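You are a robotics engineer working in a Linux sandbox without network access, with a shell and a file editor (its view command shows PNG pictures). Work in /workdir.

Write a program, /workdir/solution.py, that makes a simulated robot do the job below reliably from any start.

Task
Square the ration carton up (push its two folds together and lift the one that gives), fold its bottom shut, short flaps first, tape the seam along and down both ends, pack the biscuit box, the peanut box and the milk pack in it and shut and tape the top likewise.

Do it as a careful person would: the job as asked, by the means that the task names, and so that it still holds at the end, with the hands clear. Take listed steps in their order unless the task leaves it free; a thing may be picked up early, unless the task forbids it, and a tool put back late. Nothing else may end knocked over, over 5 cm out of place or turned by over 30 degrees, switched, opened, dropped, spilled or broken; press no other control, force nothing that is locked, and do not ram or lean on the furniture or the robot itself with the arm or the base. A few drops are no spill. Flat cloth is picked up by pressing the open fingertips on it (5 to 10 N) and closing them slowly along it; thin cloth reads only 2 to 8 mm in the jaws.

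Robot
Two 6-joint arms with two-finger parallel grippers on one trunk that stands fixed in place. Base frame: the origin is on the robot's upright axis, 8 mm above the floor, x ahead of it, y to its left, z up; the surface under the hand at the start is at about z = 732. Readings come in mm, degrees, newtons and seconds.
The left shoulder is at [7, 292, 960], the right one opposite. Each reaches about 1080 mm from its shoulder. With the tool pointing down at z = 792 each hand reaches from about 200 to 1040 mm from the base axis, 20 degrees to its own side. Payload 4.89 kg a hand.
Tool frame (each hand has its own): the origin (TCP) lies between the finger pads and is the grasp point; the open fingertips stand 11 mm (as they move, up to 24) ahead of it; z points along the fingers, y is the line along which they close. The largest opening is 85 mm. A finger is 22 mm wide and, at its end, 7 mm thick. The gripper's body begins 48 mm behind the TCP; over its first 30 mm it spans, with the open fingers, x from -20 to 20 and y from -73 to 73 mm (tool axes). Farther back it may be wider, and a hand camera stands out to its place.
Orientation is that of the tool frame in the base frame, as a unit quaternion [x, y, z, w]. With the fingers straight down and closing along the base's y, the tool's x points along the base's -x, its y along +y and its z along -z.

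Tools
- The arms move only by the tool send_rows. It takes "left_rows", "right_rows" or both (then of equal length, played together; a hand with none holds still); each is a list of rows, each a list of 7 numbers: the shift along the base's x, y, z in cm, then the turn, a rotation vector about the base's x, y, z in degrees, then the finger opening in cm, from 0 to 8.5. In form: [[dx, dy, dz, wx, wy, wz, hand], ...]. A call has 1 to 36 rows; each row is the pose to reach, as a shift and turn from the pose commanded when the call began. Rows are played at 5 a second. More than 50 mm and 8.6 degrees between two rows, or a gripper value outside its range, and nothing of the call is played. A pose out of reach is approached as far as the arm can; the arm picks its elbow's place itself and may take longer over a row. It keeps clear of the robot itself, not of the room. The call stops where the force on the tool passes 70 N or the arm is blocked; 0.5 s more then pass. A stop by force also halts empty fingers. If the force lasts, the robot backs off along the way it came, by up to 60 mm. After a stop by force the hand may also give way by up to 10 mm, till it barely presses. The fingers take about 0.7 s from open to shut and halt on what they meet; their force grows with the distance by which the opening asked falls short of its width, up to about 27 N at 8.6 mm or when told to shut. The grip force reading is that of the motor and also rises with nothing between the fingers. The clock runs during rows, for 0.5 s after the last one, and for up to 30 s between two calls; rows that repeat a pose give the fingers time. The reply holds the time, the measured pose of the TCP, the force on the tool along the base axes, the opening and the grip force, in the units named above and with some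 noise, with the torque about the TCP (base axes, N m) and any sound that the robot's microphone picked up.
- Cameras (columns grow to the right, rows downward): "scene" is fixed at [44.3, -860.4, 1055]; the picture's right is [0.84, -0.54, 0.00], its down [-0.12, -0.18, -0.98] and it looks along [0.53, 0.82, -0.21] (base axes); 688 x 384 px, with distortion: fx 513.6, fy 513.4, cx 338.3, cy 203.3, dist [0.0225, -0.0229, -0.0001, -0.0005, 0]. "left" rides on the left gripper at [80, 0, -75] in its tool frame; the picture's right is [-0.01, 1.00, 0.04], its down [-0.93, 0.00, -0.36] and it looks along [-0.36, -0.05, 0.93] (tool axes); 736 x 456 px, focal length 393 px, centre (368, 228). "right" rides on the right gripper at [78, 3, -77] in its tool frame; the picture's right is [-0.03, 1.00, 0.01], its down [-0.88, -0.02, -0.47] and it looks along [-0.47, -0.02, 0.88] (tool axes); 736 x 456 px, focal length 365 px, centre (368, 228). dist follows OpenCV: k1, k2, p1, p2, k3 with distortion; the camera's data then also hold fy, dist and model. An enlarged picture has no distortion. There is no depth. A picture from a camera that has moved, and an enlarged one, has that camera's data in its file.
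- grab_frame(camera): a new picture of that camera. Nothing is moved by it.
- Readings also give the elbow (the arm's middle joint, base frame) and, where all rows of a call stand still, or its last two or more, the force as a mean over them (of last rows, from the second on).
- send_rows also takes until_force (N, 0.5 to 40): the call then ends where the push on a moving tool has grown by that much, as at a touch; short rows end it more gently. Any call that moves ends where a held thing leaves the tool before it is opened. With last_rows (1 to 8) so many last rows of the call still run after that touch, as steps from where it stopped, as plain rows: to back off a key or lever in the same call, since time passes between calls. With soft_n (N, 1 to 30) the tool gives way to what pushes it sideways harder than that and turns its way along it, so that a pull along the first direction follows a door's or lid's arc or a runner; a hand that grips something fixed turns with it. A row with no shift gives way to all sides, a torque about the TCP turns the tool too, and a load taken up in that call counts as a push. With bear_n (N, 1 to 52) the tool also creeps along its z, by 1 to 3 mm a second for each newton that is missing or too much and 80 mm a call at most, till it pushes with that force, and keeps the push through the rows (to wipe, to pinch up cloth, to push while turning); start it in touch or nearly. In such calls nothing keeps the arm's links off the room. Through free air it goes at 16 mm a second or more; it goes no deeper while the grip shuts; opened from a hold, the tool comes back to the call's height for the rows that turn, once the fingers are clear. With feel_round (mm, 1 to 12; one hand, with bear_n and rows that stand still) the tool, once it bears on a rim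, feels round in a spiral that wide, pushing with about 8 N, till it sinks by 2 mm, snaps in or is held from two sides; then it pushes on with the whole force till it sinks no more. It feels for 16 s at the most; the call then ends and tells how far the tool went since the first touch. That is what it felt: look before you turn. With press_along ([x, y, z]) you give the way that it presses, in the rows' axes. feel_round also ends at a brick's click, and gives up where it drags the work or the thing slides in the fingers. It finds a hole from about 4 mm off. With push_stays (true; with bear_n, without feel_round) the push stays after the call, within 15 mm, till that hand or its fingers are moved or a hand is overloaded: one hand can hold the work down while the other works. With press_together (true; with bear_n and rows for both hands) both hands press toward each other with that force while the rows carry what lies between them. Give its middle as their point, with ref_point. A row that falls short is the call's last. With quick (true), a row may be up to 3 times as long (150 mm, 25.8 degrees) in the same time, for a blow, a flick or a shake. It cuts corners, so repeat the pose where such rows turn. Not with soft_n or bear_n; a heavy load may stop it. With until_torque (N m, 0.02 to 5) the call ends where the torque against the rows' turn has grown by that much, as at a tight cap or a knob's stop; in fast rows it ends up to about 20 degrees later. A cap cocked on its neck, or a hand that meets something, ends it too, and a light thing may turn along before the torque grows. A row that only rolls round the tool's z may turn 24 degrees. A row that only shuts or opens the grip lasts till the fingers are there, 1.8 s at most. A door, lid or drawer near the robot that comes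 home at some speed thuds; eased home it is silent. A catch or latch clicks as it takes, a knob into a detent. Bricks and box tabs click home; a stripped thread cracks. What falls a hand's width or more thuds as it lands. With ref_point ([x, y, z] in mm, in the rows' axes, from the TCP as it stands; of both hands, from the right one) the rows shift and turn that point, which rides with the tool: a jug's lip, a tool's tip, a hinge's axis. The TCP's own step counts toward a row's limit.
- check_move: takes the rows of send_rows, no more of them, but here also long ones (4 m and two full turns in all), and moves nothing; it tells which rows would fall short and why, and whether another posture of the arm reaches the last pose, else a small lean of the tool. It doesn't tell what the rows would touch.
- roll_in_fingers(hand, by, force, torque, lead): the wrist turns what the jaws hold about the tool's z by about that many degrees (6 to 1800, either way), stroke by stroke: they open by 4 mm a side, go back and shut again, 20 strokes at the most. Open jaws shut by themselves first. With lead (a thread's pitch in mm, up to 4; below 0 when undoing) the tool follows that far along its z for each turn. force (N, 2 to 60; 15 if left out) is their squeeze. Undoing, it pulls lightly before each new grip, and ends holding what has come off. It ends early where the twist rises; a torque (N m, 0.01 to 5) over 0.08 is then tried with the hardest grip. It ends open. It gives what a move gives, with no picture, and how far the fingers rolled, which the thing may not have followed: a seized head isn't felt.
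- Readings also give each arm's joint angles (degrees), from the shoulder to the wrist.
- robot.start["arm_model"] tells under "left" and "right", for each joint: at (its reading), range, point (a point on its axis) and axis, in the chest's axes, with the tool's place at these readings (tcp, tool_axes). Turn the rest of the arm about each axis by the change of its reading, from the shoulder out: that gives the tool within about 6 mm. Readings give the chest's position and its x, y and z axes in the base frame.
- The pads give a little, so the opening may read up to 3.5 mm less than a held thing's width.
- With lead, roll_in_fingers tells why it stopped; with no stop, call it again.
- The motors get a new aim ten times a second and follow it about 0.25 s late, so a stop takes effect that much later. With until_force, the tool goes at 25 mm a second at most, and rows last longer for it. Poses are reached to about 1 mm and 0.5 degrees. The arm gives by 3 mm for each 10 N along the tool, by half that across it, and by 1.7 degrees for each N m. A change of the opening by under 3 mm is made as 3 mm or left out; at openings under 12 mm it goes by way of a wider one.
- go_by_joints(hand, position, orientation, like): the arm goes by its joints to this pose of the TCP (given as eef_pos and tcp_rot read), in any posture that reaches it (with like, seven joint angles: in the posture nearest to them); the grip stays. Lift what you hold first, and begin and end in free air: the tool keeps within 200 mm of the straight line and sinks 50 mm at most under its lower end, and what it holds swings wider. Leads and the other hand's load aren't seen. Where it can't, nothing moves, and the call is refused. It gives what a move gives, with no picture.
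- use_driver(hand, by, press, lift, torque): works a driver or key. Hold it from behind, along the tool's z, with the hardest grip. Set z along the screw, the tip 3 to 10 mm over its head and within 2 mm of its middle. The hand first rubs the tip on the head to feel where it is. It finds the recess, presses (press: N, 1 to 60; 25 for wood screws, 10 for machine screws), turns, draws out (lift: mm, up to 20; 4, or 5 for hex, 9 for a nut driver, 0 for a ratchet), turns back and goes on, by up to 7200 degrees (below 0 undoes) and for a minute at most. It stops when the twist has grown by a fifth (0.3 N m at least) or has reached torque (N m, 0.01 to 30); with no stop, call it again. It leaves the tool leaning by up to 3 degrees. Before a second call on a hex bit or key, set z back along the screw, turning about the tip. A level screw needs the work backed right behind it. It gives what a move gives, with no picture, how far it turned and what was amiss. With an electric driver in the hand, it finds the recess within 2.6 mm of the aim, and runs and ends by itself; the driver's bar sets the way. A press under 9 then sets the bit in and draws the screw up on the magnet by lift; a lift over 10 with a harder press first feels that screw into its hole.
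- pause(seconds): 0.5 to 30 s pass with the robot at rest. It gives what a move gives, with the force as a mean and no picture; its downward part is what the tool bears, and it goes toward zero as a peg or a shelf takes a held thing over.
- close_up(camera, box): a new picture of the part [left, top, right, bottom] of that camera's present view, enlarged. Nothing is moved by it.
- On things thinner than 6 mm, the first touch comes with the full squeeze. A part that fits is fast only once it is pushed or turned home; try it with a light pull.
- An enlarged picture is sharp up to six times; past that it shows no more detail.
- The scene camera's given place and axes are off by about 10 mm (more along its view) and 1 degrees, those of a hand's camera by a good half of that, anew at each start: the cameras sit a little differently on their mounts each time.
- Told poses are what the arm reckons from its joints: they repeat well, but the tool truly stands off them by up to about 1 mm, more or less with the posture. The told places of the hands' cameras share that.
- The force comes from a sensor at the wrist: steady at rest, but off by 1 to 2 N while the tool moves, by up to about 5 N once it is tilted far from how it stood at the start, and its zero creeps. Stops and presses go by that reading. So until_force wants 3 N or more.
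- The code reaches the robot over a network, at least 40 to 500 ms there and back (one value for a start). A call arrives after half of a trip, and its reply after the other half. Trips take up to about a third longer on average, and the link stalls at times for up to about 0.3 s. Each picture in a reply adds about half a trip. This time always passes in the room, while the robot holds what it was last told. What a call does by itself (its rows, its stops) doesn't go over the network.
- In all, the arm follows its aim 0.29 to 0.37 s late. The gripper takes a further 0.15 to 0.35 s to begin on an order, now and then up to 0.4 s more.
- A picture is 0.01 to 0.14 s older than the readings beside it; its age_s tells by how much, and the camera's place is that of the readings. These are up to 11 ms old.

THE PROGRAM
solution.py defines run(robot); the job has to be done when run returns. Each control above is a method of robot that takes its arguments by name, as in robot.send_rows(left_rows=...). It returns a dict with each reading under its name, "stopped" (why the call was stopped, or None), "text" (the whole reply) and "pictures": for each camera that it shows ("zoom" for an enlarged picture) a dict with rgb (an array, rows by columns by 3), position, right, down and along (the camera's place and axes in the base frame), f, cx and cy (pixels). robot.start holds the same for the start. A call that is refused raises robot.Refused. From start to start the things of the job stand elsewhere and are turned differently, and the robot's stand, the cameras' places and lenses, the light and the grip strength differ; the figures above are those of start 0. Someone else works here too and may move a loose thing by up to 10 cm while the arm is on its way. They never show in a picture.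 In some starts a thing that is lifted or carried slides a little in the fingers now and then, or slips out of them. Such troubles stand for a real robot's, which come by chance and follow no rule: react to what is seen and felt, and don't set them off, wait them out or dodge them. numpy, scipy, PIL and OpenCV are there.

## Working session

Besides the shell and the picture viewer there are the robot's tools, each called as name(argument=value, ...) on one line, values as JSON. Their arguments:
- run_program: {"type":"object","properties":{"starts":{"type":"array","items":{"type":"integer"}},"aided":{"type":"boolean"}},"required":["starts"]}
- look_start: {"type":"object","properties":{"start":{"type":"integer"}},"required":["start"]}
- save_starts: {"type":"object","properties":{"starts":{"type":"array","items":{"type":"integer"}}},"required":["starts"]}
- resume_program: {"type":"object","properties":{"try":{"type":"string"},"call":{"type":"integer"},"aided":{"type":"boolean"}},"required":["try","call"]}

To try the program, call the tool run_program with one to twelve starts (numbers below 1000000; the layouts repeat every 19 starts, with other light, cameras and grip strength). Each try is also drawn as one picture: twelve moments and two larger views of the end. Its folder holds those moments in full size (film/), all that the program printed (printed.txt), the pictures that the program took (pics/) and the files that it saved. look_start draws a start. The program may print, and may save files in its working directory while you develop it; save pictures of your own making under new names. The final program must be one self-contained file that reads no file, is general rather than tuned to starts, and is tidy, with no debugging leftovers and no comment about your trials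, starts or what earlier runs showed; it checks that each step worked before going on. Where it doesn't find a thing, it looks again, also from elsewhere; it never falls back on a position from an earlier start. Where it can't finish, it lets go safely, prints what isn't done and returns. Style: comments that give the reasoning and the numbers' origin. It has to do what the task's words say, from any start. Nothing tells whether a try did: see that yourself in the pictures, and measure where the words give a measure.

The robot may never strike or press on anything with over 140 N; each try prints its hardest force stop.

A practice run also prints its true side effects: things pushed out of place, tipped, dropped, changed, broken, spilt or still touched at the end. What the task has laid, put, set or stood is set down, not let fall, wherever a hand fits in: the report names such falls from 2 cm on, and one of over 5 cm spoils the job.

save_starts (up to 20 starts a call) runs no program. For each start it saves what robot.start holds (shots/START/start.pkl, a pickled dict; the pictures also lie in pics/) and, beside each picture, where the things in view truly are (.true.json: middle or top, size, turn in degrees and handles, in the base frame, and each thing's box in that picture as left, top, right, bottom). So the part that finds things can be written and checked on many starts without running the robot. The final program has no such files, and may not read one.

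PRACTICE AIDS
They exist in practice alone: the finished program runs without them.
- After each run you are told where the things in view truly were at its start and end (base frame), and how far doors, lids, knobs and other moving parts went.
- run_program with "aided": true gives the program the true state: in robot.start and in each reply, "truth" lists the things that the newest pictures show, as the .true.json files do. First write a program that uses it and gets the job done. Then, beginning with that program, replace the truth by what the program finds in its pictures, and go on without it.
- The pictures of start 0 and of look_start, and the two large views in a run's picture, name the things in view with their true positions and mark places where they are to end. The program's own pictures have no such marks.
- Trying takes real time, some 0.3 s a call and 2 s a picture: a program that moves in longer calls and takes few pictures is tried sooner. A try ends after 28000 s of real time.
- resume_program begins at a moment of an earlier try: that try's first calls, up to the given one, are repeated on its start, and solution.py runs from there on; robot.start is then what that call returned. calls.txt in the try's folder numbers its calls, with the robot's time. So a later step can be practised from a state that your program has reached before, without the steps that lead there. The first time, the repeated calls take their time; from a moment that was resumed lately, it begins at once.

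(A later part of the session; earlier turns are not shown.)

```bash
cd /workdir && wc -l src/* && cat dev/mk.sh
```

```text
  240 src/a_geo.py
  181 src/b_paths.py
  257 src/c_plan.py
  350 src/d_vision.py
  189 src/e_hands.py
  176 src/f_scene.py
  440 src/g_job.py
 1833 total
#!/bin/bash
# mk.sh [stop]              -> solution.py with the dev tail (stops before that stage)
# mk.sh resume RUN STAGE [stop] -> the same, beginning from a saved state; prints the call number
# mk.sh final               -> the plain program
cd /workdir; cat src/*.py > solution.py
if [ "$1" != final ]; then
  cat dev/tail.py >> solution.py
  if [ "$1" = resume ]; then
    echo "_STATE='$(base64 -w0 runs/$2/state$(printf %02d $3).pkl)'" >> solution.py; grep "STAGE $3 " runs/$2/log.txt; shift 3
  fi
  [ -n "$1" ] && echo "_STOP=$1" >> solution.py
  [ -n "$2" ] && cat "$2" >> solution.py
fi
python3 -c "exec(open('solution.py').read())"
```

```bash
cd /workdir && cat src/g_job.py
```

```text
# -------------------------------------------------------------------------------------- the job

SET_TIME = 10.0             # a crease held for that long keeps about 60 % of its bend
TRIES = 4


class Job:
    def __init__(self, robot):
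        self.hands = Hands(robot)
        self.scene = Scene(self.hands)
        self.steps = closing_steps()
        self.bench = self.order = self.slant = self.work_place = self.turning = None
        self.held = None            # the name of what a hand holds, that hand, and its pose in the thing's frame

    def stages(self):
        return [("find the things", self.find_things),
                ("square the carton up", self.square_up),
                ("stand it bottom up", self.stand_up),
                ("slide it to where there is room", self.slide_to_work),
                ("fold the bottom's short flaps", lambda: self.fold_short(RIM_INVERTED)),
                ("fold the bottom's long flaps", lambda: self.fold_long(RIM_INVERTED)),
                ("tape the bottom", lambda: self.tape(RIM_INVERTED)),
                ("tip the carton onto its end", self.tip_over),
                ("set it upright", self.set_upright),
                ("slide it clear of the goods", self.slide_aside),
                ("open its top", self.spread),
                ("pack the biscuit box", lambda: self.pack("biscuit box")),
                ("pack the peanut box", lambda: self.pack("peanut box")),
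                ("pack the milk pack", lambda: self.pack("milk pack")),
                ("slide the carton back", self.slide_back),
                ("fold the top's short flaps", lambda: self.fold_short(RIM_UPRIGHT)),
                ("fold the top's long flaps", lambda: self.fold_long(RIM_UPRIGHT)),
                ("tape the top", lambda: self.tape(RIM_UPRIGHT)),
                ("take the hands away", lambda: self.scene.travel(PARKED))]

    def persist(self, stage):
        """After a mishap, let go, see how the carton stands and begin the stage anew."""
        for attempt in range(TRIES):
            try:
                if attempt and self.bench:
                    self.scene.locate_carton()
                return stage()
            except Trouble as trouble:
                print(f"Letting go, because {trouble}.")
                self.let_go()
                if attempt == TRIES - 1:
                    raise

    def let_go(self):
        """Take the hands apart and up out of the work, and put back what is held."""
        hands, scene = self.hands, self.scene
        line = (hands.aim["right"] - hands.aim["left"])[:3, 3] * (1, 1, 0)
        apart = [shift(*side * line / norm(line)) @ hands.aim[hand] for hand, side in zip(HANDS, (-20, 20))]
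        with contextlib.suppress(Trouble):
            if self.held and not len(hands.load[self.held[1]]):
                self.held = None
            for hand in HANDS:
                if hands.width(hand) > hands.opening[hand] + 1 and not len(hands.load[hand]):
                    hands.grip(hand, hands.width(hand) + 16)
            if all(pose[2, 3] < scene.table + 220 for pose in apart):
                hands.move(HANDS, [apart], speed=60)
            for hand in HANDS:
                balls = hands.tool(hand)
                rise = scene.table + 2 * SPAN + 15 - (apply(hands.aim[hand], balls[:, :3])[:, 2] - balls[:, 3]).min()
                if rise > 0:
                    with contextlib.suppress(Trouble):
                        hands.move(hand, [shift(z=rise) @ hands.aim[hand]], speed=100)
            if self.held:
                self.put_back()
            scene.travel(PARKED)

    @property
    def carton(self):
        return self.scene.pose["carton"]

    def way(self, step):
        return self.steps[step].best(self.carton, self.scene.obstacles("carton"))[1]

    def hover(self, name, goals, opening=SHUT):
        """Bring the hands to the poses that goals() gives for a thing, and see that it has stayed meanwhile."""
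        scene, wanted = self.scene, 0.3 if name == "carton" else 0.5
        for _ in range(3):
            scene.travel(goals(), opening=opening)
            support, before = scene.still_there(name, [hand for hand, pose in goals().items() if pose is not PARKED[hand]]), scene.pose[name]
            if support > wanted:
                return
            scene.find_again(name)
            if norm((scene.pose[name] - before)[:3, 3]) > 8 or abs(wrap(yaw_of(scene.pose[name]) - yaw_of(before))) > 5:
                break
            wanted = support - 0.12     # it is there, and only shows poorly from so near
        raise Trouble(f"the {name} has moved")

    def hover_both(self, poses, opening=SHUT):
        self.hover("carton", lambda: dict(zip(HANDS, self.carton @ poses())), opening)

    def push_between(self):
        """How hard the hands press toward each other, but for the sensors' zero."""
        line = (self.hands.aim["right"] - self.hands.aim["left"])[:3, 3]
        return (self.hands.force("right") - self.hands.force("left")) @ line / norm(line) / 2

    # Erecting

    def find_things(self):
        self.scene.survey()
        self.scene.locate_carton()
        self.bench = self.scene.bench()

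    def drag_flat(self, route):
        hands = self.hands
        grip = plan_drag(route, self.scene.obstacles("carton"))
        self.hover_both(lambda: shift(z=70) @ grip)
        hands.move(HANDS, [self.carton @ shift(z=12) @ grip], speed=120)
        for hand, pose in zip(HANDS, self.carton @ shift(z=-8) @ grip):
            if not hands.touch(hand, pose):
                raise Trouble("the flat carton was not felt")
        pressed = inv(self.carton) @ shift(z=-2.5) @ np.array([hands.aim[hand] for hand in HANDS])
        hands.move(HANDS, [self.carton @ pressed], hold=1)
        hands.move(HANDS, [pose @ pressed for pose, in refine([[pose] for pose in route], 20, 4)], speed=100, hold=1)
        hands.move(HANDS, [route[-1] @ shift(z=50) @ pressed], speed=120)
        self.scene.keep_carton(FLAT, route[-1])
        self.scene.locate_carton()

    def square_up(self):
        hands = self.hands
        self.order = 1 if self.carton[1, 0] < 0 else -1
        self.steps.update(erecting_steps(self.order))
        route = plan_erecting(self.bench, self.carton, self.order, self.scene.obstacles("carton"))[2]["slide"]
        if route:
            self.drag_flat(route)
        aside = shift(y=self.way("square")[0])
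        self.hover_both(lambda: aside @ fold_grip(-14, 70)[::self.order])

        # The fingers' edges have to meet the folds to a millimetre, so each hand feels for the table.
        hands.move(HANDS, [self.carton @ aside @ fold_grip(-14, 8)[::self.order]], speed=100, hold=1)
        felt = []
        for hand in HANDS:
            if not hands.touch(hand, shift(z=-22) @ hands.aim[hand]):
                raise Trouble("the table was not felt")
            felt.append(apply(hands.pose(hand), [(PAD, 0, tip_ahead(SHUT))])[0, 2])
        if np.ptp(felt) > 4.5:
            raise Trouble("a finger came down on something")
        self.scene.set_table(np.mean(felt))
        self.bench.height = self.scene.table
        own = np.array([shift(z=height - np.mean(felt)) for height in felt])

        def go(path, **options):
            hands.move(HANDS, own @ self.carton @ aside @ np.array(path)[:, ::self.order], **options)

        go([fold_grip(-12), fold_grip(-4)], speed=50, hold=1)
        zero = self.push_between()
        go([fold_grip(9)], speed=15, hold=1)
        if self.push_between() - zero < 8:
            raise Trouble("the folds were not felt")
        go([opened_to(angle) for angle in (5, 10, 20, 30, 40)], speed=80, hold=1)
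        if self.push_between() - zero > 30:
            raise Trouble("the fold did not give")
        # Bent to 135 degrees, as far as they go, the creases spring back to square.
        go([opened_to(angle) for angle in (*range(50, 131, 10), 135)], speed=80, hold=2)
        hands.wait(SET_TIME)
        go([opened_to(angle) for angle in (125, 115, 105, 95, 88)] + off_folds(), speed=80)
        self.scene.keep_carton(TUBE, self.carton)
        self.scene.locate_carton(FLAT)
        if self.scene.shapes["carton"] is FLAT or abs(self.scene.sizes["carton"][0] - 90) > 12:
            raise Trouble("the carton did not stay square")

    # Moving the carton

    def roll(self, parts, outcome):
        """One quarter turn between the two hands, from above the walls to above them again."""
        hands, scene, before = self.hands, self.scene, self.scene.shapes["carton"]
        self.hover_both(lambda: parts[0][0], SQUEEZE_OPENING)
        approach, squeeze, carry, lower, leave = [self.carton @ np.array(part) for part in parts]
        hands.move(HANDS, approach, speed=120, hold=2)
        zero = self.push_between()
        line = (squeeze[0, 1] - squeeze[0, 0])[:3, 3]
        tighter = np.array([shift(*side * line / norm(line)) for side in (1.5, -1.5)])
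        for _ in range(5):
            hands.move(HANDS, squeeze, speed=50, hold=2)
            if self.push_between() - zero > 10:
                break
            squeeze, carry, lower = tighter @ squeeze, tighter @ carry, tighter @ lower
        else:
            raise Trouble("the carton was not felt between the hands")
        try:
            hands.move(HANDS, carry, speed=150, carrying=True)
            hands.move(HANDS, lower, speed=30, hold=1)
            hands.move(HANDS, leave, speed=60)
        except Trouble:             # it may have fallen either way
            self.let_go()
        scene.keep_carton(outcome, self.carton)
        scene.locate_carton(before)
        if scene.shapes["carton"] is before:
            raise Trouble("the carton did not turn")

    def stand_up(self):
        parts = quarter_turn(END, TUBE_PROFILE, -1, *self.way("stand"))
        self.roll([np.array(part)[:, ::self.order] for part in parts], carton_shape(RIM_INVERTED, 0, 0))

    def tip_over(self):
        self.turning = self.way("over")
        self.roll(turn_over_parts(0, *self.turning), on_end_shape(self.turning[0]))

    def set_upright(self):
        self.roll(turn_over_parts(1, *self.turning), carton_shape(RIM_UPRIGHT, 0, 0))

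    def pull(self, route, rim):
        """Slide the standing carton along a route by one of its upright flaps."""
        if not route:
            return
        hands, scene = self.hands, self.scene
        hand, pinch = plan_pinch(route, rim, scene.obstacles("carton"))
        self.hover("carton", lambda: {**PARKED, hand: self.carton @ shift(z=60) @ pinch}, 40)
        hands.move(hand, [self.carton @ pinch], speed=100)
        hands.grip(hand, SHUT)
        if not 1.5 < hands.width(hand) < 8:
            raise Trouble("the flap was not gripped")
        # The table's drag skews an untaped carton; a few fading swings let it spring square again.
        turned = wrap(yaw_of(route[2]) - yaw_of(route[0]))
        swings = [route[-1] @ turn(Z, np.sign(turned) * angle) for angle in (12, -9, 6, -3, 0) if abs(turned) > 30]
        hands.move(hand, [pose @ pinch for pose, in refine([[pose] for pose in route + swings], 20, 8)], speed=90, hold=2)
        hands.grip(hand, 40)
        hands.move(hand, [route[-1] @ shift(z=60) @ pinch], speed=120)
        scene.keep_carton(scene.shapes["carton"], route[-1])
        scene.locate_carton()
        off = inv(route[-1]) @ self.carton
        if norm(off[:3, 3]) > 25 or abs(yaw_of(off)) > 12:
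            raise Trouble("the carton did not follow the hand")

    def slide_to_work(self):
        scene = self.scene
        for name in ("gun", *GOODS):
            scene.glance(name)
        room, _, ways, self.slant = plan_work(self.bench, self.carton, scene.pose["gun"], scene.obstacles("carton"))
        if room < -25:
            raise Trouble("the tape gun or the carton is out of reach")
        self.steps.update(taping_steps(self.slant))
        self.pull(ways["slide"], RIM_INVERTED)
        # Its two ends are alike; from here on x is the one that points toward the robot.
        self.work_place = self.carton @ turn(Z, 180 * (abs(wrap(yaw_of(self.carton) - 210)) > 90))
        scene.keep_carton(scene.shapes["carton"], self.work_place, (scene.sizes["carton"][0], 0, 0, 0, 0))

    def slide_aside(self):
        scene = self.scene
        goods = [(scene.blocks[name][0], SLOTS[name]) for name in GOODS]
        self.pull(plan_filling(self.bench, self.carton, goods, scene.obstacles("carton")), RIM_UPRIGHT)

    def slide_back(self):
        if norm((self.carton - self.work_place)[:3, 3]) > 14 or abs(yaw_of(inv(self.work_place) @ self.carton)) > 7:
            slide = Slide(self.carton, CARTON_FOOT, 360)
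            self.pull(slide.best(self.work_place, self.scene.obstacles("carton"))[1], RIM_UPRIGHT)

    # Folding

    def fold_short(self, rim):
        """Bent well past level, the short flaps stay down while the long ones come over them."""
        def at(angle):
            return np.array(short_flaps_at(rim, angle, *way))

        way = self.way("short")
        self.hover_both(lambda: shift(z=45) @ at(-15))
        self.hands.move(HANDS, [self.carton @ at(angle) for angle in (-15, *range(0, 141, 10), 147)], speed=60, hold=2)
        self.hands.wait(SET_TIME)
        self.hands.move(HANDS, self.carton @ np.array([at(130), at(100), at(75), shift(z=90) @ at(75)]), speed=100)
        self.scene.keep_carton(carton_shape(rim, 88, self.scene.shapes["carton"].sizes[-1]), self.carton)
        self.scene.locate_carton()

    def fold_long(self, rim):
        def at(angle):
            return np.array(long_flaps_at(rim, angle, *way))

        way, first = self.way("long"), -20 if rim == RIM_INVERTED else -75
        self.hover_both(lambda: shift(z=45 + FLAP * (1 - cosd(first))) @ at(first))
        if self.hands.move(HANDS, [self.carton @ at(angle) for angle in range(first, 91, 5)], speed=60, hold=2, until_force=28):
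            raise Trouble("the long flaps jammed")
        self.hands.wait(SET_TIME)
        self.hands.move(HANDS, self.carton @ np.array([at(80), at(60), at(40), at(25), shift(z=50) @ at(25)]), speed=100)
        self.scene.keep_carton(carton_shape(rim, 90, 52), self.carton)
        self.scene.locate_carton()

    def spread(self):
        """Bend the long flaps outward, to make room for the gripper and its camera."""
        def at(angle):
            return np.array(spread_at(angle, *way))

        way = self.way("spread")
        self.hover_both(lambda: shift(z=50) @ at(-25))
        self.hands.move(HANDS, [self.carton @ at(angle) for angle in (-25, *range(0, 91, 10))], speed=60, hold=2)
        self.hands.wait(SET_TIME)
        self.hands.move(HANDS, self.carton @ np.array([at(70), at(50), at(30), shift(z=60) @ at(30)]), speed=100)
        self.scene.keep_carton(carton_shape(RIM_UPRIGHT, 0, -52), self.carton)
        self.scene.locate_carton()

    # Handling the gun and the goods

    def take(self, name, hand, grip, width, margin, balls):
        """Grip a thing of that width, the fingers open by a margin more. Its balls are in its own frame."""
        hands, scene = self.hands, self.scene
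        self.hover(name, lambda: {**PARKED, hand: shift(z=OVER[name == "gun"]) @ scene.pose[name] @ grip}, width + margin)
        if hands.move(hand, [scene.pose[name] @ grip], speed=25, hold=2, until_force=5):
            raise Trouble(f"the fingers came down on the {name}")
        # The gun needs the full force; the light boxes get only as much as takes up the pads' give.
        hands.grip(hand, SHUT if name == "gun" else width - 7)
        if not hands.opening[hand] + 0.7 < hands.width(hand) or abs(hands.width(hand) - width) > 6:
            raise Trouble(f"the {name} was not gripped")
        self.held = (name, hand, grip)
        hands.load[hand] = np.c_[apply(inv(grip), balls[:, :3]), balls[:, 3]]
        del scene.blocks[name]

    def release(self, margin):
        hand, self.held = self.held[1], None
        self.hands.load[hand] = NOTHING
        self.hands.grip(hand, self.hands.width(hand) + margin)

    def put_back(self):
        hands, scene, (name, hand, grip) = self.hands, self.scene, self.held
        on = scene.pose[name] @ grip
        if name == "gun":
            path = shift(z=5) @ np.array(gun_raising(scene.pose[name], grip, scene.obstacles())[::-1])
        else:
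            path = [shift(z=130) @ on, shift(z=25) @ on]
        scene.travel({**PARKED, hand: path[0]})
        hands.move(hand, path, speed=120, spin=30)
        hands.touch(hand, shift(z=-10) @ on, 5)
        self.release(28 if name == "gun" else 18)
        hands.move(hand, [shift(z=OVER[name == "gun"]) @ on], speed=120)
        scene.keep(name, scene.pose[name], scene.sizes[name])

    def pack(self, name):
        hands, scene = self.hands, self.scene
        scene.find_again(name)
        size = scene.sizes[name]
        _, hand, grip, placing = plan_packing(scene.blocks[name][0], SLOTS[name], self.carton, scene.obstacles(name))
        balls = np.array([(x * size[0] / 3, 0, 25, 32) for x in (-1, 0, 1)])
        self.take(name, hand, grip, abs(grip[:2, 1]) @ size[:2], 16, balls)
        hands.move(hand, [shift(z=130) @ hands.aim[hand]], speed=120)
        placing = self.carton @ placing
        scene.travel({hand: shift(z=215) @ placing})
        hands.move(hand, [shift(z=150) @ placing], speed=80)
        if hands.move(hand, [shift(z=22) @ placing], speed=25, until_force=4.5):
            raise Trouble(f"the {name} caught on its way in")
        if not hands.touch(hand, shift(z=-20) @ placing):
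            raise Trouble(f"the {name} did not meet the carton's floor")
        self.release(18)
        hands.move(hand, [shift(z=215) @ placing], speed=100)
        scene.locate_carton()

    # Taping

    def tape(self, rim):
        hands, scene = self.hands, self.scene
        scene.find_again("gun")
        grip = gun_grip(self.slant)
        self.take("gun", "right", grip, HANDLE_SIZE[1], 29, GUN_BALLS)
        hands.move("right", gun_raising(scene.pose["gun"], grip, scene.obstacles()), spin=42)

        # The roller has to run within 10 mm of the seam, so the other camera sees how the gun sits now.
        way, yaw = self.way("tape start"), yaw_of(self.carton)
        scene.travel({**PARKED, "right": shift(z=30) @ self.carton @ tape_start(rim, way[-1])[0] @ grip})
        roll = apply(hands.pose("right") @ inv(grip), [(40, -20, 28)])[0]
        views = [scene.look(left=(roll, (yaw + side, 65, 290, yaw + side)))[0] for side in (-45, -5)]
        self.held = ("gun", "right", fit_held_gun(views, hands.pose("right"), grip)[0])

        heard = self.run_tape(rim, *way)
        self.put_back()
        scene.locate_carton()
        for part, seen, unwound in zip(("far end", "seam", "near end"), scene.tape_seen(rim), heard):
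            if not (unwound if seen is None else seen):
                raise Trouble(f"tape is missing on the {part}")

    def run_tape(self, rim, along, azimuth, tilt, elevation):
        """Lay one strip up the far end, along the seam and down the near end, and cut it. Tells for each
        of the three whether tape was heard to unwind."""
        hands, scene, carton, top, grip = self.hands, self.scene, self.carton, top_of(rim), self.held[2]
        ahead, width, heard = carton[:3, 0], hands.width("right"), []

        def at(*guns):
            return [carton @ gun @ grip for gun in guns]

        def onward(forward, up=0.0):
            return [shift(*forward * ahead + up * Z) @ hands.aim["right"]]

        def lean(end, height, elevation):
            zero = hands.force("right")
            hands.move("right", at(gun_on(end, height, elevation)), speed=30, hold=3)
            if end * (hands.force("right") - zero) @ ahead < 2.5:
                raise Trouble("the roller did not meet the carton's end")

        def check():
            if hands.width("right") > width + 4:
                raise Trouble("the roller caught on an edge")

        # The left hand holds both long flaps down, until enough tape is laid to do that.
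        scene.travel({"left": carton @ straddle(rim, along, azimuth, tilt, -75)}, opening=OPEN)
        hands.move("left", [carton @ straddle(rim, along, azimuth, tilt, 12)], speed=60, hold=2)
        hands.move("right", at(*tape_start(rim, elevation)), speed=100, hold=3)
        hands.hear("rip")
        lean(-1, top - TAB, elevation)
        hands.move("right", onward(0, TAB - 4), speed=25)
        heard.append(hands.hear("rip") > 0)
        # Pressed down on the very edge the roller would slip back, so it clears that by a hair.
        hands.move("right", at(*[gun_at(x - END, top + z, elevation) for x, z in ((-2, 5), (0, 14), (6, 13), (13, 11))]),
                   speed=25, hold=2)
        check()
        hands.press("right", onward(0), ON_SEAM, -Z)
        hands.press("right", onward(HANDOVER + END - 13), ON_SEAM, -Z)
        check()

        hands.move("left", [carton @ straddle(rim, along, azimuth, tilt, -50)], speed=60)
        scene.keep_carton(carton_shape(rim, 90, 90), carton)
        scene.travel({"left": PARKED["left"]})
        hands.press("right", onward(END - 13 - HANDOVER), ON_SEAM, -Z)
        hands.move("right", onward(22), speed=25)
        check()
        heard.append(hands.hear("rip") > 3)

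        # The gun leans over for the near end only beyond the edge: leaning, it gives too much to get past it.
        hands.move("right", at(*[gun_at(AT_WALL + 6, top + 8, angle) for angle in np.linspace(elevation, LAST_WALL, 9)],
                               gun_at(AT_WALL + 6, top - 7, LAST_WALL)), speed=80)
        along, tilt = self.way("tape end")
        scene.travel({"left": carton @ steady(rim, along, tilt, -30)})
        hands.move("left", [carton @ steady(rim, along, tilt, 10)], speed=30, hold=3)
        lean(1, top - 7, LAST_WALL)
        hands.move("right", onward(0, 7 - TAB), speed=25, hold=2)
        check()
        heard.append(hands.hear("rip") > 0)
        hands.move("right", at(*[gun_on(1, top - TAB, angle, 5) for angle in np.linspace(LAST_WALL + 3, CUT, 3)]), speed=50, hold=2)
        hands.move("right", at(*tape_end(rim)), speed=100)
        hands.move("left", [carton @ steady(rim, along, tilt, -40)], speed=60)
        return heard


def run(robot):
    job = Job(robot)
    stages = job.stages()
    for number, (_, stage) in enumerate(stages):
        try:
            job.persist(stage)
        except Trouble:
            print("Not done:", "; ".join(name for name, _ in stages[number:]))
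            return
```

```bash
cd /workdir && cat src/a_geo.py src/b_paths.py
```

```text
"""Erect, tape, pack and close the ration carton.

Lengths are in mm, angles in degrees, forces in N. A pose is a 4 x 4 matrix in the base frame
unless said otherwise. The file has five parts: geometry and a model of the arms, the hands'
paths for each step, the planner that picks places where those paths fit, vision, and the job.
"""
import contextlib
import itertools

import cv2
import numpy as np
from scipy import ndimage
from scipy.optimize import least_squares
from scipy.spatial import ConvexHull
from scipy.spatial.transform import Rotation

# ------------------------------------------------------------------------------------- geometry

X, Y, Z = np.eye(3)
HANDS = ("left", "right")
inv = np.linalg.inv
norm = np.linalg.norm


class Trouble(Exception):
    """A step did not come out as it should."""


def sind(angle):
    return np.sin(np.radians(angle))


def cosd(angle):
    return np.cos(np.radians(angle))


def wrap(angle, period=360):
    return (angle + period / 2) % period - period / 2


def shift(x=0.0, y=0.0, z=0.0):
    pose = np.eye(4)
    pose[:3, 3] = x, y, z
    return pose


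def turn(axis, angle=1.0):
    pose = np.eye(4)
    pose[:3, :3] = cv2.Rodrigues(np.radians(np.asarray(axis, float) * angle))[0]
    return pose


def place(x, y, z, yaw):
    return shift(x, y, z) @ turn(Z, yaw)


def yaw_of(pose):
    return np.degrees(np.arctan2(pose[1, 0], pose[0, 0]))


def apply(pose, points):
    """Points carried by one pose or by each of many."""
    return np.asarray(points, float) @ np.swapaxes(pose[..., :3, :3], -1, -2) + pose[..., None, :3, 3]


def difference(a, b):
    """Shift and rotation vector, in base axes, that lead from pose a to pose b."""
    return b[:3, 3] - a[:3, 3], Rotation.from_matrix(b[:3, :3] @ a[:3, :3].T).as_rotvec(degrees=True)


def blend(a, b, part):
    step, spin = difference(a, b)
    pose = turn(spin, part) @ a
    pose[:3, 3] = a[:3, 3] + part * step
    return pose


def refine(path, mm, degrees):
    """Fill in a path of pose tuples so that no step is longer than given; the first is left out."""
    fine = []
    for here, there in zip(path, path[1:]):
        sizes = [max(norm(s) / mm, norm(r) / degrees) for s, r in map(difference, here, there)]
        count = max(1, int(np.ceil(max(sizes) - 1e-6)))
        fine += [[blend(a, b, (k + 1) / count) for a, b in zip(here, there)] for k in range(count)]
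    return fine


def past_corner(a, b):
    return np.hypot(np.maximum(a, 0), np.maximum(b, 0)) + np.minimum(np.maximum(a, b), 0)


class Block:
    """A cuboid of that size standing on the origin of its pose; its upright edges may be rounded."""

    def __init__(self, pose, size, rounding=0.0):
        self.pose, self.size, self.rounding = pose, np.asarray(size, float), rounding

    def distance(self, points):
        x, y, z = np.moveaxis(abs((points - self.pose[:3, 3]) @ self.pose[:3, :3] - self.size * Z / 2) - self.size / 2, -1, 0)
        return past_corner(past_corner(x + self.rounding, y + self.rounding) - self.rounding, z)

    def corners(self):
        return apply(self.pose, self.size * list(itertools.product((-.5, .5), (-.5, .5), (0, 1))))


# ----------------------------------------------------------------------------------- the things

# The carton is a standard slotted case; the creases hinge at the board's inner face.
LENGTH, WIDTH, HEIGHT, BOARD, FLAP = 210.0, 140.0, 114.5, 3.5, 71.0
END, SIDE = LENGTH / 2 + BOARD, WIDTH / 2 + BOARD       # from its middle to the walls' outer faces
CREASE = 55.5                                           # from its middle to a long flap's crease
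SHORT_DROP = 4.0                                        # the short flaps hinge that much lower
SPAN = CREASE + FLAP                                    # from its middle to the open flaps' edges
RIM_INVERTED, RIM_UPRIGHT = SPAN + CREASE, HEIGHT / 2 + CREASE      # upper creases over the table
# The flat's frame lies under the middle of its lower long wall, x toward the fold that gives,
# y toward the top flaps. A standing carton's frame lies under its middle, x along the seam.
FLAT_MIDDLE = shift(WIDTH / 2)
FLAT_SIZE = (LENGTH + WIDTH, 2 * SPAN, 11.0)

# The tape gun's frame: on the side plate that it lies on, x toward the nose.
ROLL, ROLL_RADIUS, HUB_RADIUS, ROLL_TOP = (36.0, 9.5), 54.5, 38.0, 54.0
ROLLER, ROLLER_RADIUS, TAPE_WIDTH = (141.0, -50.0, 28.0), 12.5, 48.0
HANDLE, HANDLE_SIZE = shift(-87, -18, 13), (127.0, 21.0, 30.0)
GUN_BALLS = np.array([[36, 9, 28, 58], [95, -22, 28, 34], [135, -44, 28, 29], [-132, -18, 28, 22]], float)

# The leaflet is an A3 sheet on a stand; its frame lies under the middle of its lower edge, x to its back.
LEAFLET_WIDTH, LEAFLET_HEIGHT, LEAFLET_LEAN = 420.0, 297.0, 27.0


def gun_blocks(pose):
    return [Block(pose @ shift(*ROLL), (110, 110, 58), 55), Block(pose @ place(108, -26, 0, -35), (104, 56, 54), 20),
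            Block(pose @ HANDLE, HANDLE_SIZE)]


def leaflet_blocks(pose):
    return [Block(pose @ turn(Y, LEAFLET_LEAN) @ shift(60), (120, LEAFLET_WIDTH, LEAFLET_HEIGHT))]


def outline(length, width, z=0.0, count=6):
    """Points round a level rectangle."""
    ring = np.array([[1, 1], [-1, 1], [-1, -1], [1, -1], [1, 1]]) * [length / 2, width / 2]
    points = np.concatenate([np.linspace(a, b, count, endpoint=False) for a, b in zip(ring, ring[1:])])
    return np.c_[points, np.full(len(points), z)]


# ------------------------------------------------------------------------------------- the arms

# Link lengths and places are those of robot.start["arm_model"]; the radii wrap the visible shells.
UPPER_ARM, FOREARM, WRIST_SIDE, WRIST_LINK, WRIST_TO_TCP = 425.0, 392.0, 134.0, 100.0, 242.0
ARM_BASE = {"left": np.array([60.0, 420.0, 960.0]), "right": np.array([60.0, -420.0, 960.0])}
UPPER_BALLS, FORE_BALLS, ARM_BALLS = 8, 19, 27          # where each part ends in an arm's list of balls
OPEN, SHUT = 85.0, 0.0
PAD = 11.0                                              # half a finger's width


def tip_ahead(opening):
    """How far the fingertips stand ahead of the TCP; the linkage draws them back as it opens."""
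    return np.interp(opening, (0, 22, 45, 65, 85), (24.2, 24, 22, 18, 11))


def hand_balls(opening):
    """Gripper, camera and plug block as balls (x, y, z, radius) in the tool's frame."""
    wide = opening / OPEN
    jaw = [(opening / 2 + 2, tip_ahead(opening) - 8, 9), (opening / 2 + 6, -6, 12),
           (20 + 37 * wide, -32, 18), (42 + 13 * wide, -62, 20)]
    body = [(0, 0, -75, 30), (0, 0, -120, 40), (0, 0, -165, 40), (79, 0, -92, 20), (-38, 0, -97, 24)]
    return np.array([(0, s * y, z, r) for y, z, r in jaw for s in (1, -1)] + body, float)


def ball_gap(a, a_radii, b, b_radii):
    square = (a * a).sum(2)[:, :, None] + (b * b).sum(2)[:, None] - 2 * a @ b.transpose(0, 2, 1)
    return (np.sqrt(np.maximum(square, 0)) - a_radii[:, None] - b_radii).min((1, 2))


def arm_balls(hand, poses, tool):
    """Solve the elbow-up posture along one path or several. Returns, for one pose after the other, the balls of
    arm and tool and what is left to the joints' ends and to the robot's own body, a degree counting as 3 mm."""
    def dot(a, b):
        return (a * b).sum(1)

    side, base = (1 if hand == "left" else -1), ARM_BASE[hand]
    length, poses = poses.shape[-3], poses.reshape(-1, 4, 4)
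    x, z = poses[:, :3, 0], poses[:, :3, 2]
    wrist = poses[:, :3, 3] - WRIST_TO_TCP * z
    out = wrist - base
    pan = np.arctan2(out[:, 1], out[:, 0]) + side * np.arcsin(np.minimum(1, WRIST_SIDE / norm(out[:, :2], axis=1)))
    ahead = np.stack([np.cos(pan), np.sin(pan), 0 * pan], 1)
    across = np.cross(Z, ahead)
    link = np.cross(z, across)
    link /= norm(link, axis=1, keepdims=True) + 1e-9
    knuckle = wrist - WRIST_LINK * link
    far, high = dot(knuckle - base, ahead), knuckle[:, 2] - base[2]
    stretch = np.hypot(far, high)
    bend = np.arccos(np.clip((stretch ** 2 - UPPER_ARM ** 2 - FOREARM ** 2) / (2 * UPPER_ARM * FOREARM), -1, 1))
    lift = np.arctan2(far, high) - np.arctan2(FOREARM * np.sin(bend), UPPER_ARM + FOREARM * np.cos(bend))
    elbow = base + UPPER_ARM * (ahead * np.sin(lift)[:, None] + Z * np.cos(lift)[:, None])
    pitch = np.degrees(lift + bend + np.arctan2(link[:, 2], dot(link, ahead)))
    swing = np.degrees(np.arccos(abs(dot(z, across)).clip(0, 1)))
    roll = np.degrees(np.unwrap(np.arctan2(dot(x, np.cross(link, z)), -dot(x, link)).reshape(-1, length))).ravel()

    inner, cuff = -side * 138 * across, knuckle + side * 127 * across
    links = [(base + inner, elbow + inner, 55, 8), (elbow + inner / 2, elbow, 55, 2), (elbow, cuff, 42, 9),
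             (cuff, knuckle, 44, 4), (knuckle, wrist, 44, 3), (wrist - 45 * z, wrist, 42, 1)]
    balls = np.concatenate([np.linspace(a, b, n, axis=1) for a, b, _, n in links] + [apply(poses, tool[:, :3])], 1)
    radii = np.concatenate([[r] * n for _, _, r, n in links] + [tool[:, 3]])

    # The body: a mast behind the middle, the bench under both arms, and the arm's own foot.
    mast = norm(balls[..., :2] - (-20, 0), axis=2) - 35
    bench = np.maximum(balls[..., 0] - 175, balls[..., 2] - 800)
    foot = np.maximum(norm(balls[..., :2] - base[:2], axis=2) - 75, balls[..., 2] - 1030)
    foot[:, :FORE_BALLS] = np.inf
    spare = [800 - stretch, stretch - 152, 3 * (swing - 18), 3 * (172 - abs(roll)), 3 * (165 - abs(pitch - 103)),
             (np.minimum.reduce([mast, bench, foot]) - radii).min(1),
             ball_gap(balls[:, :UPPER_BALLS], radii[:UPPER_BALLS], balls[:, ARM_BALLS:], radii[ARM_BALLS:])]
    return balls, radii, spare


def gaps(poses, tools, blocks, table, moving=HANDS):
    """Every gap that matters, in mm, at each posture of one path or several: to the joints' ends, the robot itself
    and the things. poses and tools are dicts by hand; a hand that is not moving only counts as being in the other's way."""
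    spare, arms = [], []
    for hand in poses:
        balls, radii, own = arm_balls(hand, np.asarray(poses[hand]), tools[hand])
        arms.append((balls, radii))
        if hand in moving:
            low, low_radii = balls[:, FORE_BALLS - 3:], radii[FORE_BALLS - 3:]
            spare += own + [(balls[:, :ARM_BALLS, 2] - radii[:ARM_BALLS]).min(1) - table]
            spare += [(block.distance(low) - low_radii).min(1) for block in blocks]
    if len(arms) == 2:
        (a, ra), (b, rb) = arms
        # The controller keeps about 20 mm round the links; the two grippers may come closer.
        ra, rb = (r + 15 * (np.arange(len(r)) < ARM_BALLS) for r in (ra, rb))
        spare.append(ball_gap(a, ra, b, rb))
    return np.array(spare)


def clearance(poses, *others):
    """The least of the gaps at each posture."""
    return gaps(poses, *others).min(0).reshape(np.shape(next(iter(poses.values())))[:-2])

# ------------------------------------------------------------------------------------ the paths
# Each path is a list of (left pose, right pose) in the frame of the flat or of the standing carton.

def finger(x, y, z, azimuth, tilt, opening=SHUT, edge=-PAD):
    """The pose with one edge of the fingertips at a point. The camera faces that azimuth and the wrist
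    leans toward it, so edge -PAD leads in a push and edge +PAD is the lowest."""
    return place(x, y, z, azimuth) @ turn(Y, tilt) @ turn(X, 180) @ shift(-edge, 0, -tip_ahead(opening))


def mirrored(pose):
    """The right hand's pose, and the left one's opposite it."""
    return [turn(Z, 180) @ pose, pose]


def drag_grip(axis, tilt):
    """Two fingertips on the flat, far enough apart to turn it against the table's friction."""
    return FLAT_MIDDLE @ turn(Z, axis) @ np.array(mirrored(finger(100, 0, 2 * BOARD, 0, tilt, edge=PAD)))


def fold_grip(push, height=0.0):
    """The fingers' edges at the flat's two folds. Flat faces would clamp both layers and lock it; an
    edge low on the fold that stays and one high on the fold that gives make it buckle open."""
    return [finger(-LENGTH / 2 + push, 0, 3 + height, 180, 6), finger(LENGTH / 2 + WIDTH - push, 0, 9 + height, 0, 15)]


def opened_to(angle):
    """The fingers in both folds with the short walls at that angle. The push that starts the opening
    fades out; past square the lower fold rises too, so that the hands stay apart."""
    push = np.interp(angle, (5, 10, 20, 30, 50, 90), (9, 7, 4, 2, 0, -1))
    low_tilt, high_tilt = np.interp(angle, (55, 88), (6, 27)), np.interp(angle, (45, 85), (15, 30))
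    rock = max(np.degrees((2 * PAD * sind(low_tilt) - 2.3) / LENGTH), angle - 88)
    pivot = np.array([LENGTH / 2, 0, 3.3])
    low = pivot + LENGTH * (Z * sind(rock) - X * cosd(rock))
    high = pivot + WIDTH * (X * cosd(angle - rock) + Z * sind(angle - rock))
    inward = push * (high - low) / norm(high - low)
    return [finger(*(low + inward), 180, low_tilt), finger(*(high - inward), 0, high_tilt)]


def off_folds():
    """Straight out of the folds: back along the arc the fingers would drag the carton with them."""
    return [[finger(-118, 0, 12, 180, 27), finger(125, 0, 150, 0, 30)],
            [finger(-135, 0, 30, 180, 30), finger(150, 0, 155, 0, 30)],
            [finger(-140, 0, 130, 180, 30), finger(150, 0, 190, 0, 30)]]


SQUEEZE_OPENING = 70.0      # four fingertips that far apart carry the carton's weight without twisting


def quarter_turn(half, profile, way, lean, tilt):
    """Squeeze two opposite walls, half from the middle along x, and roll the carton by 90 degrees about x
    in that way (1 or -1). profile holds its corners (y, z) round the walls' middle; lean shifts the
    wrists' sweep. Returns the parts: approach, squeeze, carry, set down, let go."""
    def hands(angle, gap, air):
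        height = max(-(y * sind(way * angle) + z * cosd(way * angle)) for y, z in profile) + air
        frame = shift(z=height) @ turn(X, way * (angle - 45) + lean)
        return [frame @ pose for pose in mirrored(finger(half + gap, 0, 0, 0, tilt, SQUEEZE_OPENING))]

    grip = -4                                           # the arms' give makes about 12 N of this
    return ([hands(0, 25, 70), hands(0, 22, 0)], [hands(0, grip, 0)],
            [hands(angle, grip, 14) for angle in range(0, 91, 10)], [hands(90, grip, 0.5)],
            [hands(90, 6, 0.5), hands(90, 22, 3), hands(90, 30, 70)])


TUBE_PROFILE = list(itertools.product((-SPAN, SPAN), (-SIDE, SIDE)))


def turn_over_parts(second, way, lean, tilt):
    """One of the two quarter turns, end over end and held by the long walls, that bring the top up."""
    lying = itertools.product((way * SPAN, -way * HEIGHT / 2), (-END, END))
    inverted = itertools.product((-END, END), (-SPAN, HEIGHT / 2))
    return [turn(Z, 90) @ np.array(part) for part in quarter_turn(SIDE, list(lying if second else inverted), way, lean, tilt)]


def flap_pinch(rim, azimuth, roll, tilt):
    """One hand's grip on the upright flap at that azimuth."""
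    out = (SIDE if azimuth % 180 else END) - BOARD / 2
    return turn(Z, azimuth) @ finger(out, 0, rim + FLAP - 30, roll, tilt, edge=0)


def on_flap(wall, crease, angle, tilt):
    """A finger pushing the flap at +x inward to that angle from upright. On a flap that leans outward
    it follows the free edge; after that it bears 55 mm from the crease, for a light push."""
    radius, hinge = 55, wall - BOARD / 2
    if angle < 0:
        return finger(hinge + 2 - FLAP * sind(angle), 0, crease + FLAP * cosd(angle) + radius - FLAP, 0, tilt)
    edge = -PAD
    if angle + tilt > 90:       # now the finger's other edge bears; it slides outward to keep clear of the wall
        edge, radius = PAD, np.interp(angle, (100, 145), (radius - 2 * PAD, 48))
    return finger(hinge - radius * sind(angle) + BOARD / 2 * cosd(angle), 0,
                  crease + radius * cosd(angle) + BOARD / 2 * sind(angle), 0, min(tilt, 166 - angle), edge=edge)


def short_flaps_at(rim, angle, swap, left_tilt, right_tilt):
    return [turn(Z, azimuth + 180 * swap) @ on_flap(END, rim - SHORT_DROP, angle, tilt)
            for azimuth, tilt in ((180, left_tilt), (0, right_tilt))]


def long_flaps_at(rim, angle, tilt):
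    return mirrored(turn(Z, 90) @ on_flap(SIDE, rim, angle, tilt))


def spread_at(angle, tilt):
    """Both long top flaps pushed outward from inside."""
    radius = 58
    return mirrored(finger(0, SIDE - BOARD / 2 + radius * sind(angle) - BOARD / 2 * cosd(angle),
                           RIM_UPRIGHT + radius * cosd(angle) + BOARD / 2 * sind(angle), 90, tilt, edge=PAD))


def goods_grip(size, azimuth, pitch, offset):
    """The tool's pose in the frame of a box or pack. The wrist pitches away from the camera, so that
    camera and plug block both fit between the carton's long walls; a tall pack is taken a little deeper."""
    return turn(Z, azimuth) @ shift(offset, 0, size[2] - (8 if size[2] > 60 else -1)) @ turn(Y, -pitch) @ turn(X, 180)


SLOTS = {"biscuit box": 1, "peanut box": -1, "milk pack": 0}     # the tall pack goes in last, between the boxes
OVER = (100.0, 75.0)        # how far over its grip a hand waits: for the goods, and for the gun


def goods_slot(end, azimuth):
    """Where a thing is let go in the carton: in the middle (end 0), or crosswise at an end (1 or -1). The
    knuckles keep the tool 70 mm from an end wall, so there it leans inward and the box is set down on an edge."""
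    lean = 13 * end
    return shift(55 * end, 0, BOARD + abs(end) * (SHORT_DROP + 5)) @ turn(Y, -lean) @ turn(Z, azimuth)


def top_of(rim):
    """Height of the shut long flaps' outer face."""
    return rim + 2.5


def straddle(rim, along, azimuth, tilt, depth=0.0):
    """The open left hand with one finger on each long flap."""
    return finger(along, 0, top_of(rim) - depth, azimuth, tilt, OPEN, PAD)


def steady(rim, along, tilt, depth=0.0):
    """The open left hand on its own flap, beside the tape, to hold the carton against the roller."""
    return finger(along, -50, top_of(rim) - depth, -90, tilt, OPEN, PAD)


def gun_grip(slant):
    """The tool's pose in the gun's frame: across the handle, the wrist slanted toward the butt. The grip
    is as near to the heavy roll as the fingers, and the camera behind the butt, allow."""
    return shift(np.interp(slant, (30, 45), (-48, -61)), HANDLE[1, 3], ROLLER[2]) @ turn(Y, 180 - slant) @ shift(z=-12)


def gun_at(along, height, elevation):
    """The upright gun with its roller's axis over the seam. It runs toward +x and its handle rises
    from there by the elevation."""
    return shift(along, 0, height) @ turn(Y, 180 - elevation) @ turn(X, -90) @ shift(*np.negative(ROLLER))


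TAB = 56.0                  # how far down each end wall the roller goes; the leaflet shows about half way
AT_WALL = END + ROLLER_RADIUS
LAST_WALL, CUT = 44.0, 53.0     # elevations: the blade just clears the last wall, and it bites
HANDOVER = -20.0            # where the roller waits, with enough tape down to hold both flaps
ON_SEAM = 8.0               # the tape sticks from about 4 N on, and a moving sensor is off by up to 2 N


def gun_on(end, height, elevation, force=7.0):
    """Where to send the gun for its roller to bear on the far (-1) or the near (1) end wall. The roller is on
    a long lever: it gives by 2 mm a newton across the gun and by 0.25 along it. From about 6 N on the
    fingers yield too, which takes up any error in the wall's place."""
    normal, axis = np.array([end, 0]), np.array([cosd(elevation), sind(elevation)])
    give = force * (2 * normal - 1.75 * (normal @ axis) * axis)
    return gun_at(*((end * AT_WALL, height) - give), elevation)


def tape_start(rim, elevation):
    """The gun's way from over the seam to the foot of the strip."""
    top = top_of(rim)
    return [gun_at(HANDOVER - 10, top + 70, elevation), gun_at(HANDOVER - 10, top + 24, elevation),
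            gun_at(-AT_WALL - 14, top + 28, elevation), gun_at(-AT_WALL - 14, top - TAB, elevation)]


def tape_end(rim):
    """The gun's way off the carton after the cut."""
    top = top_of(rim)
    return [gun_at(AT_WALL + 16, top - TAB + 4, CUT), gun_at(AT_WALL + 16, top + 20, 62), gun_at(AT_WALL, top + 70, 75)]
```

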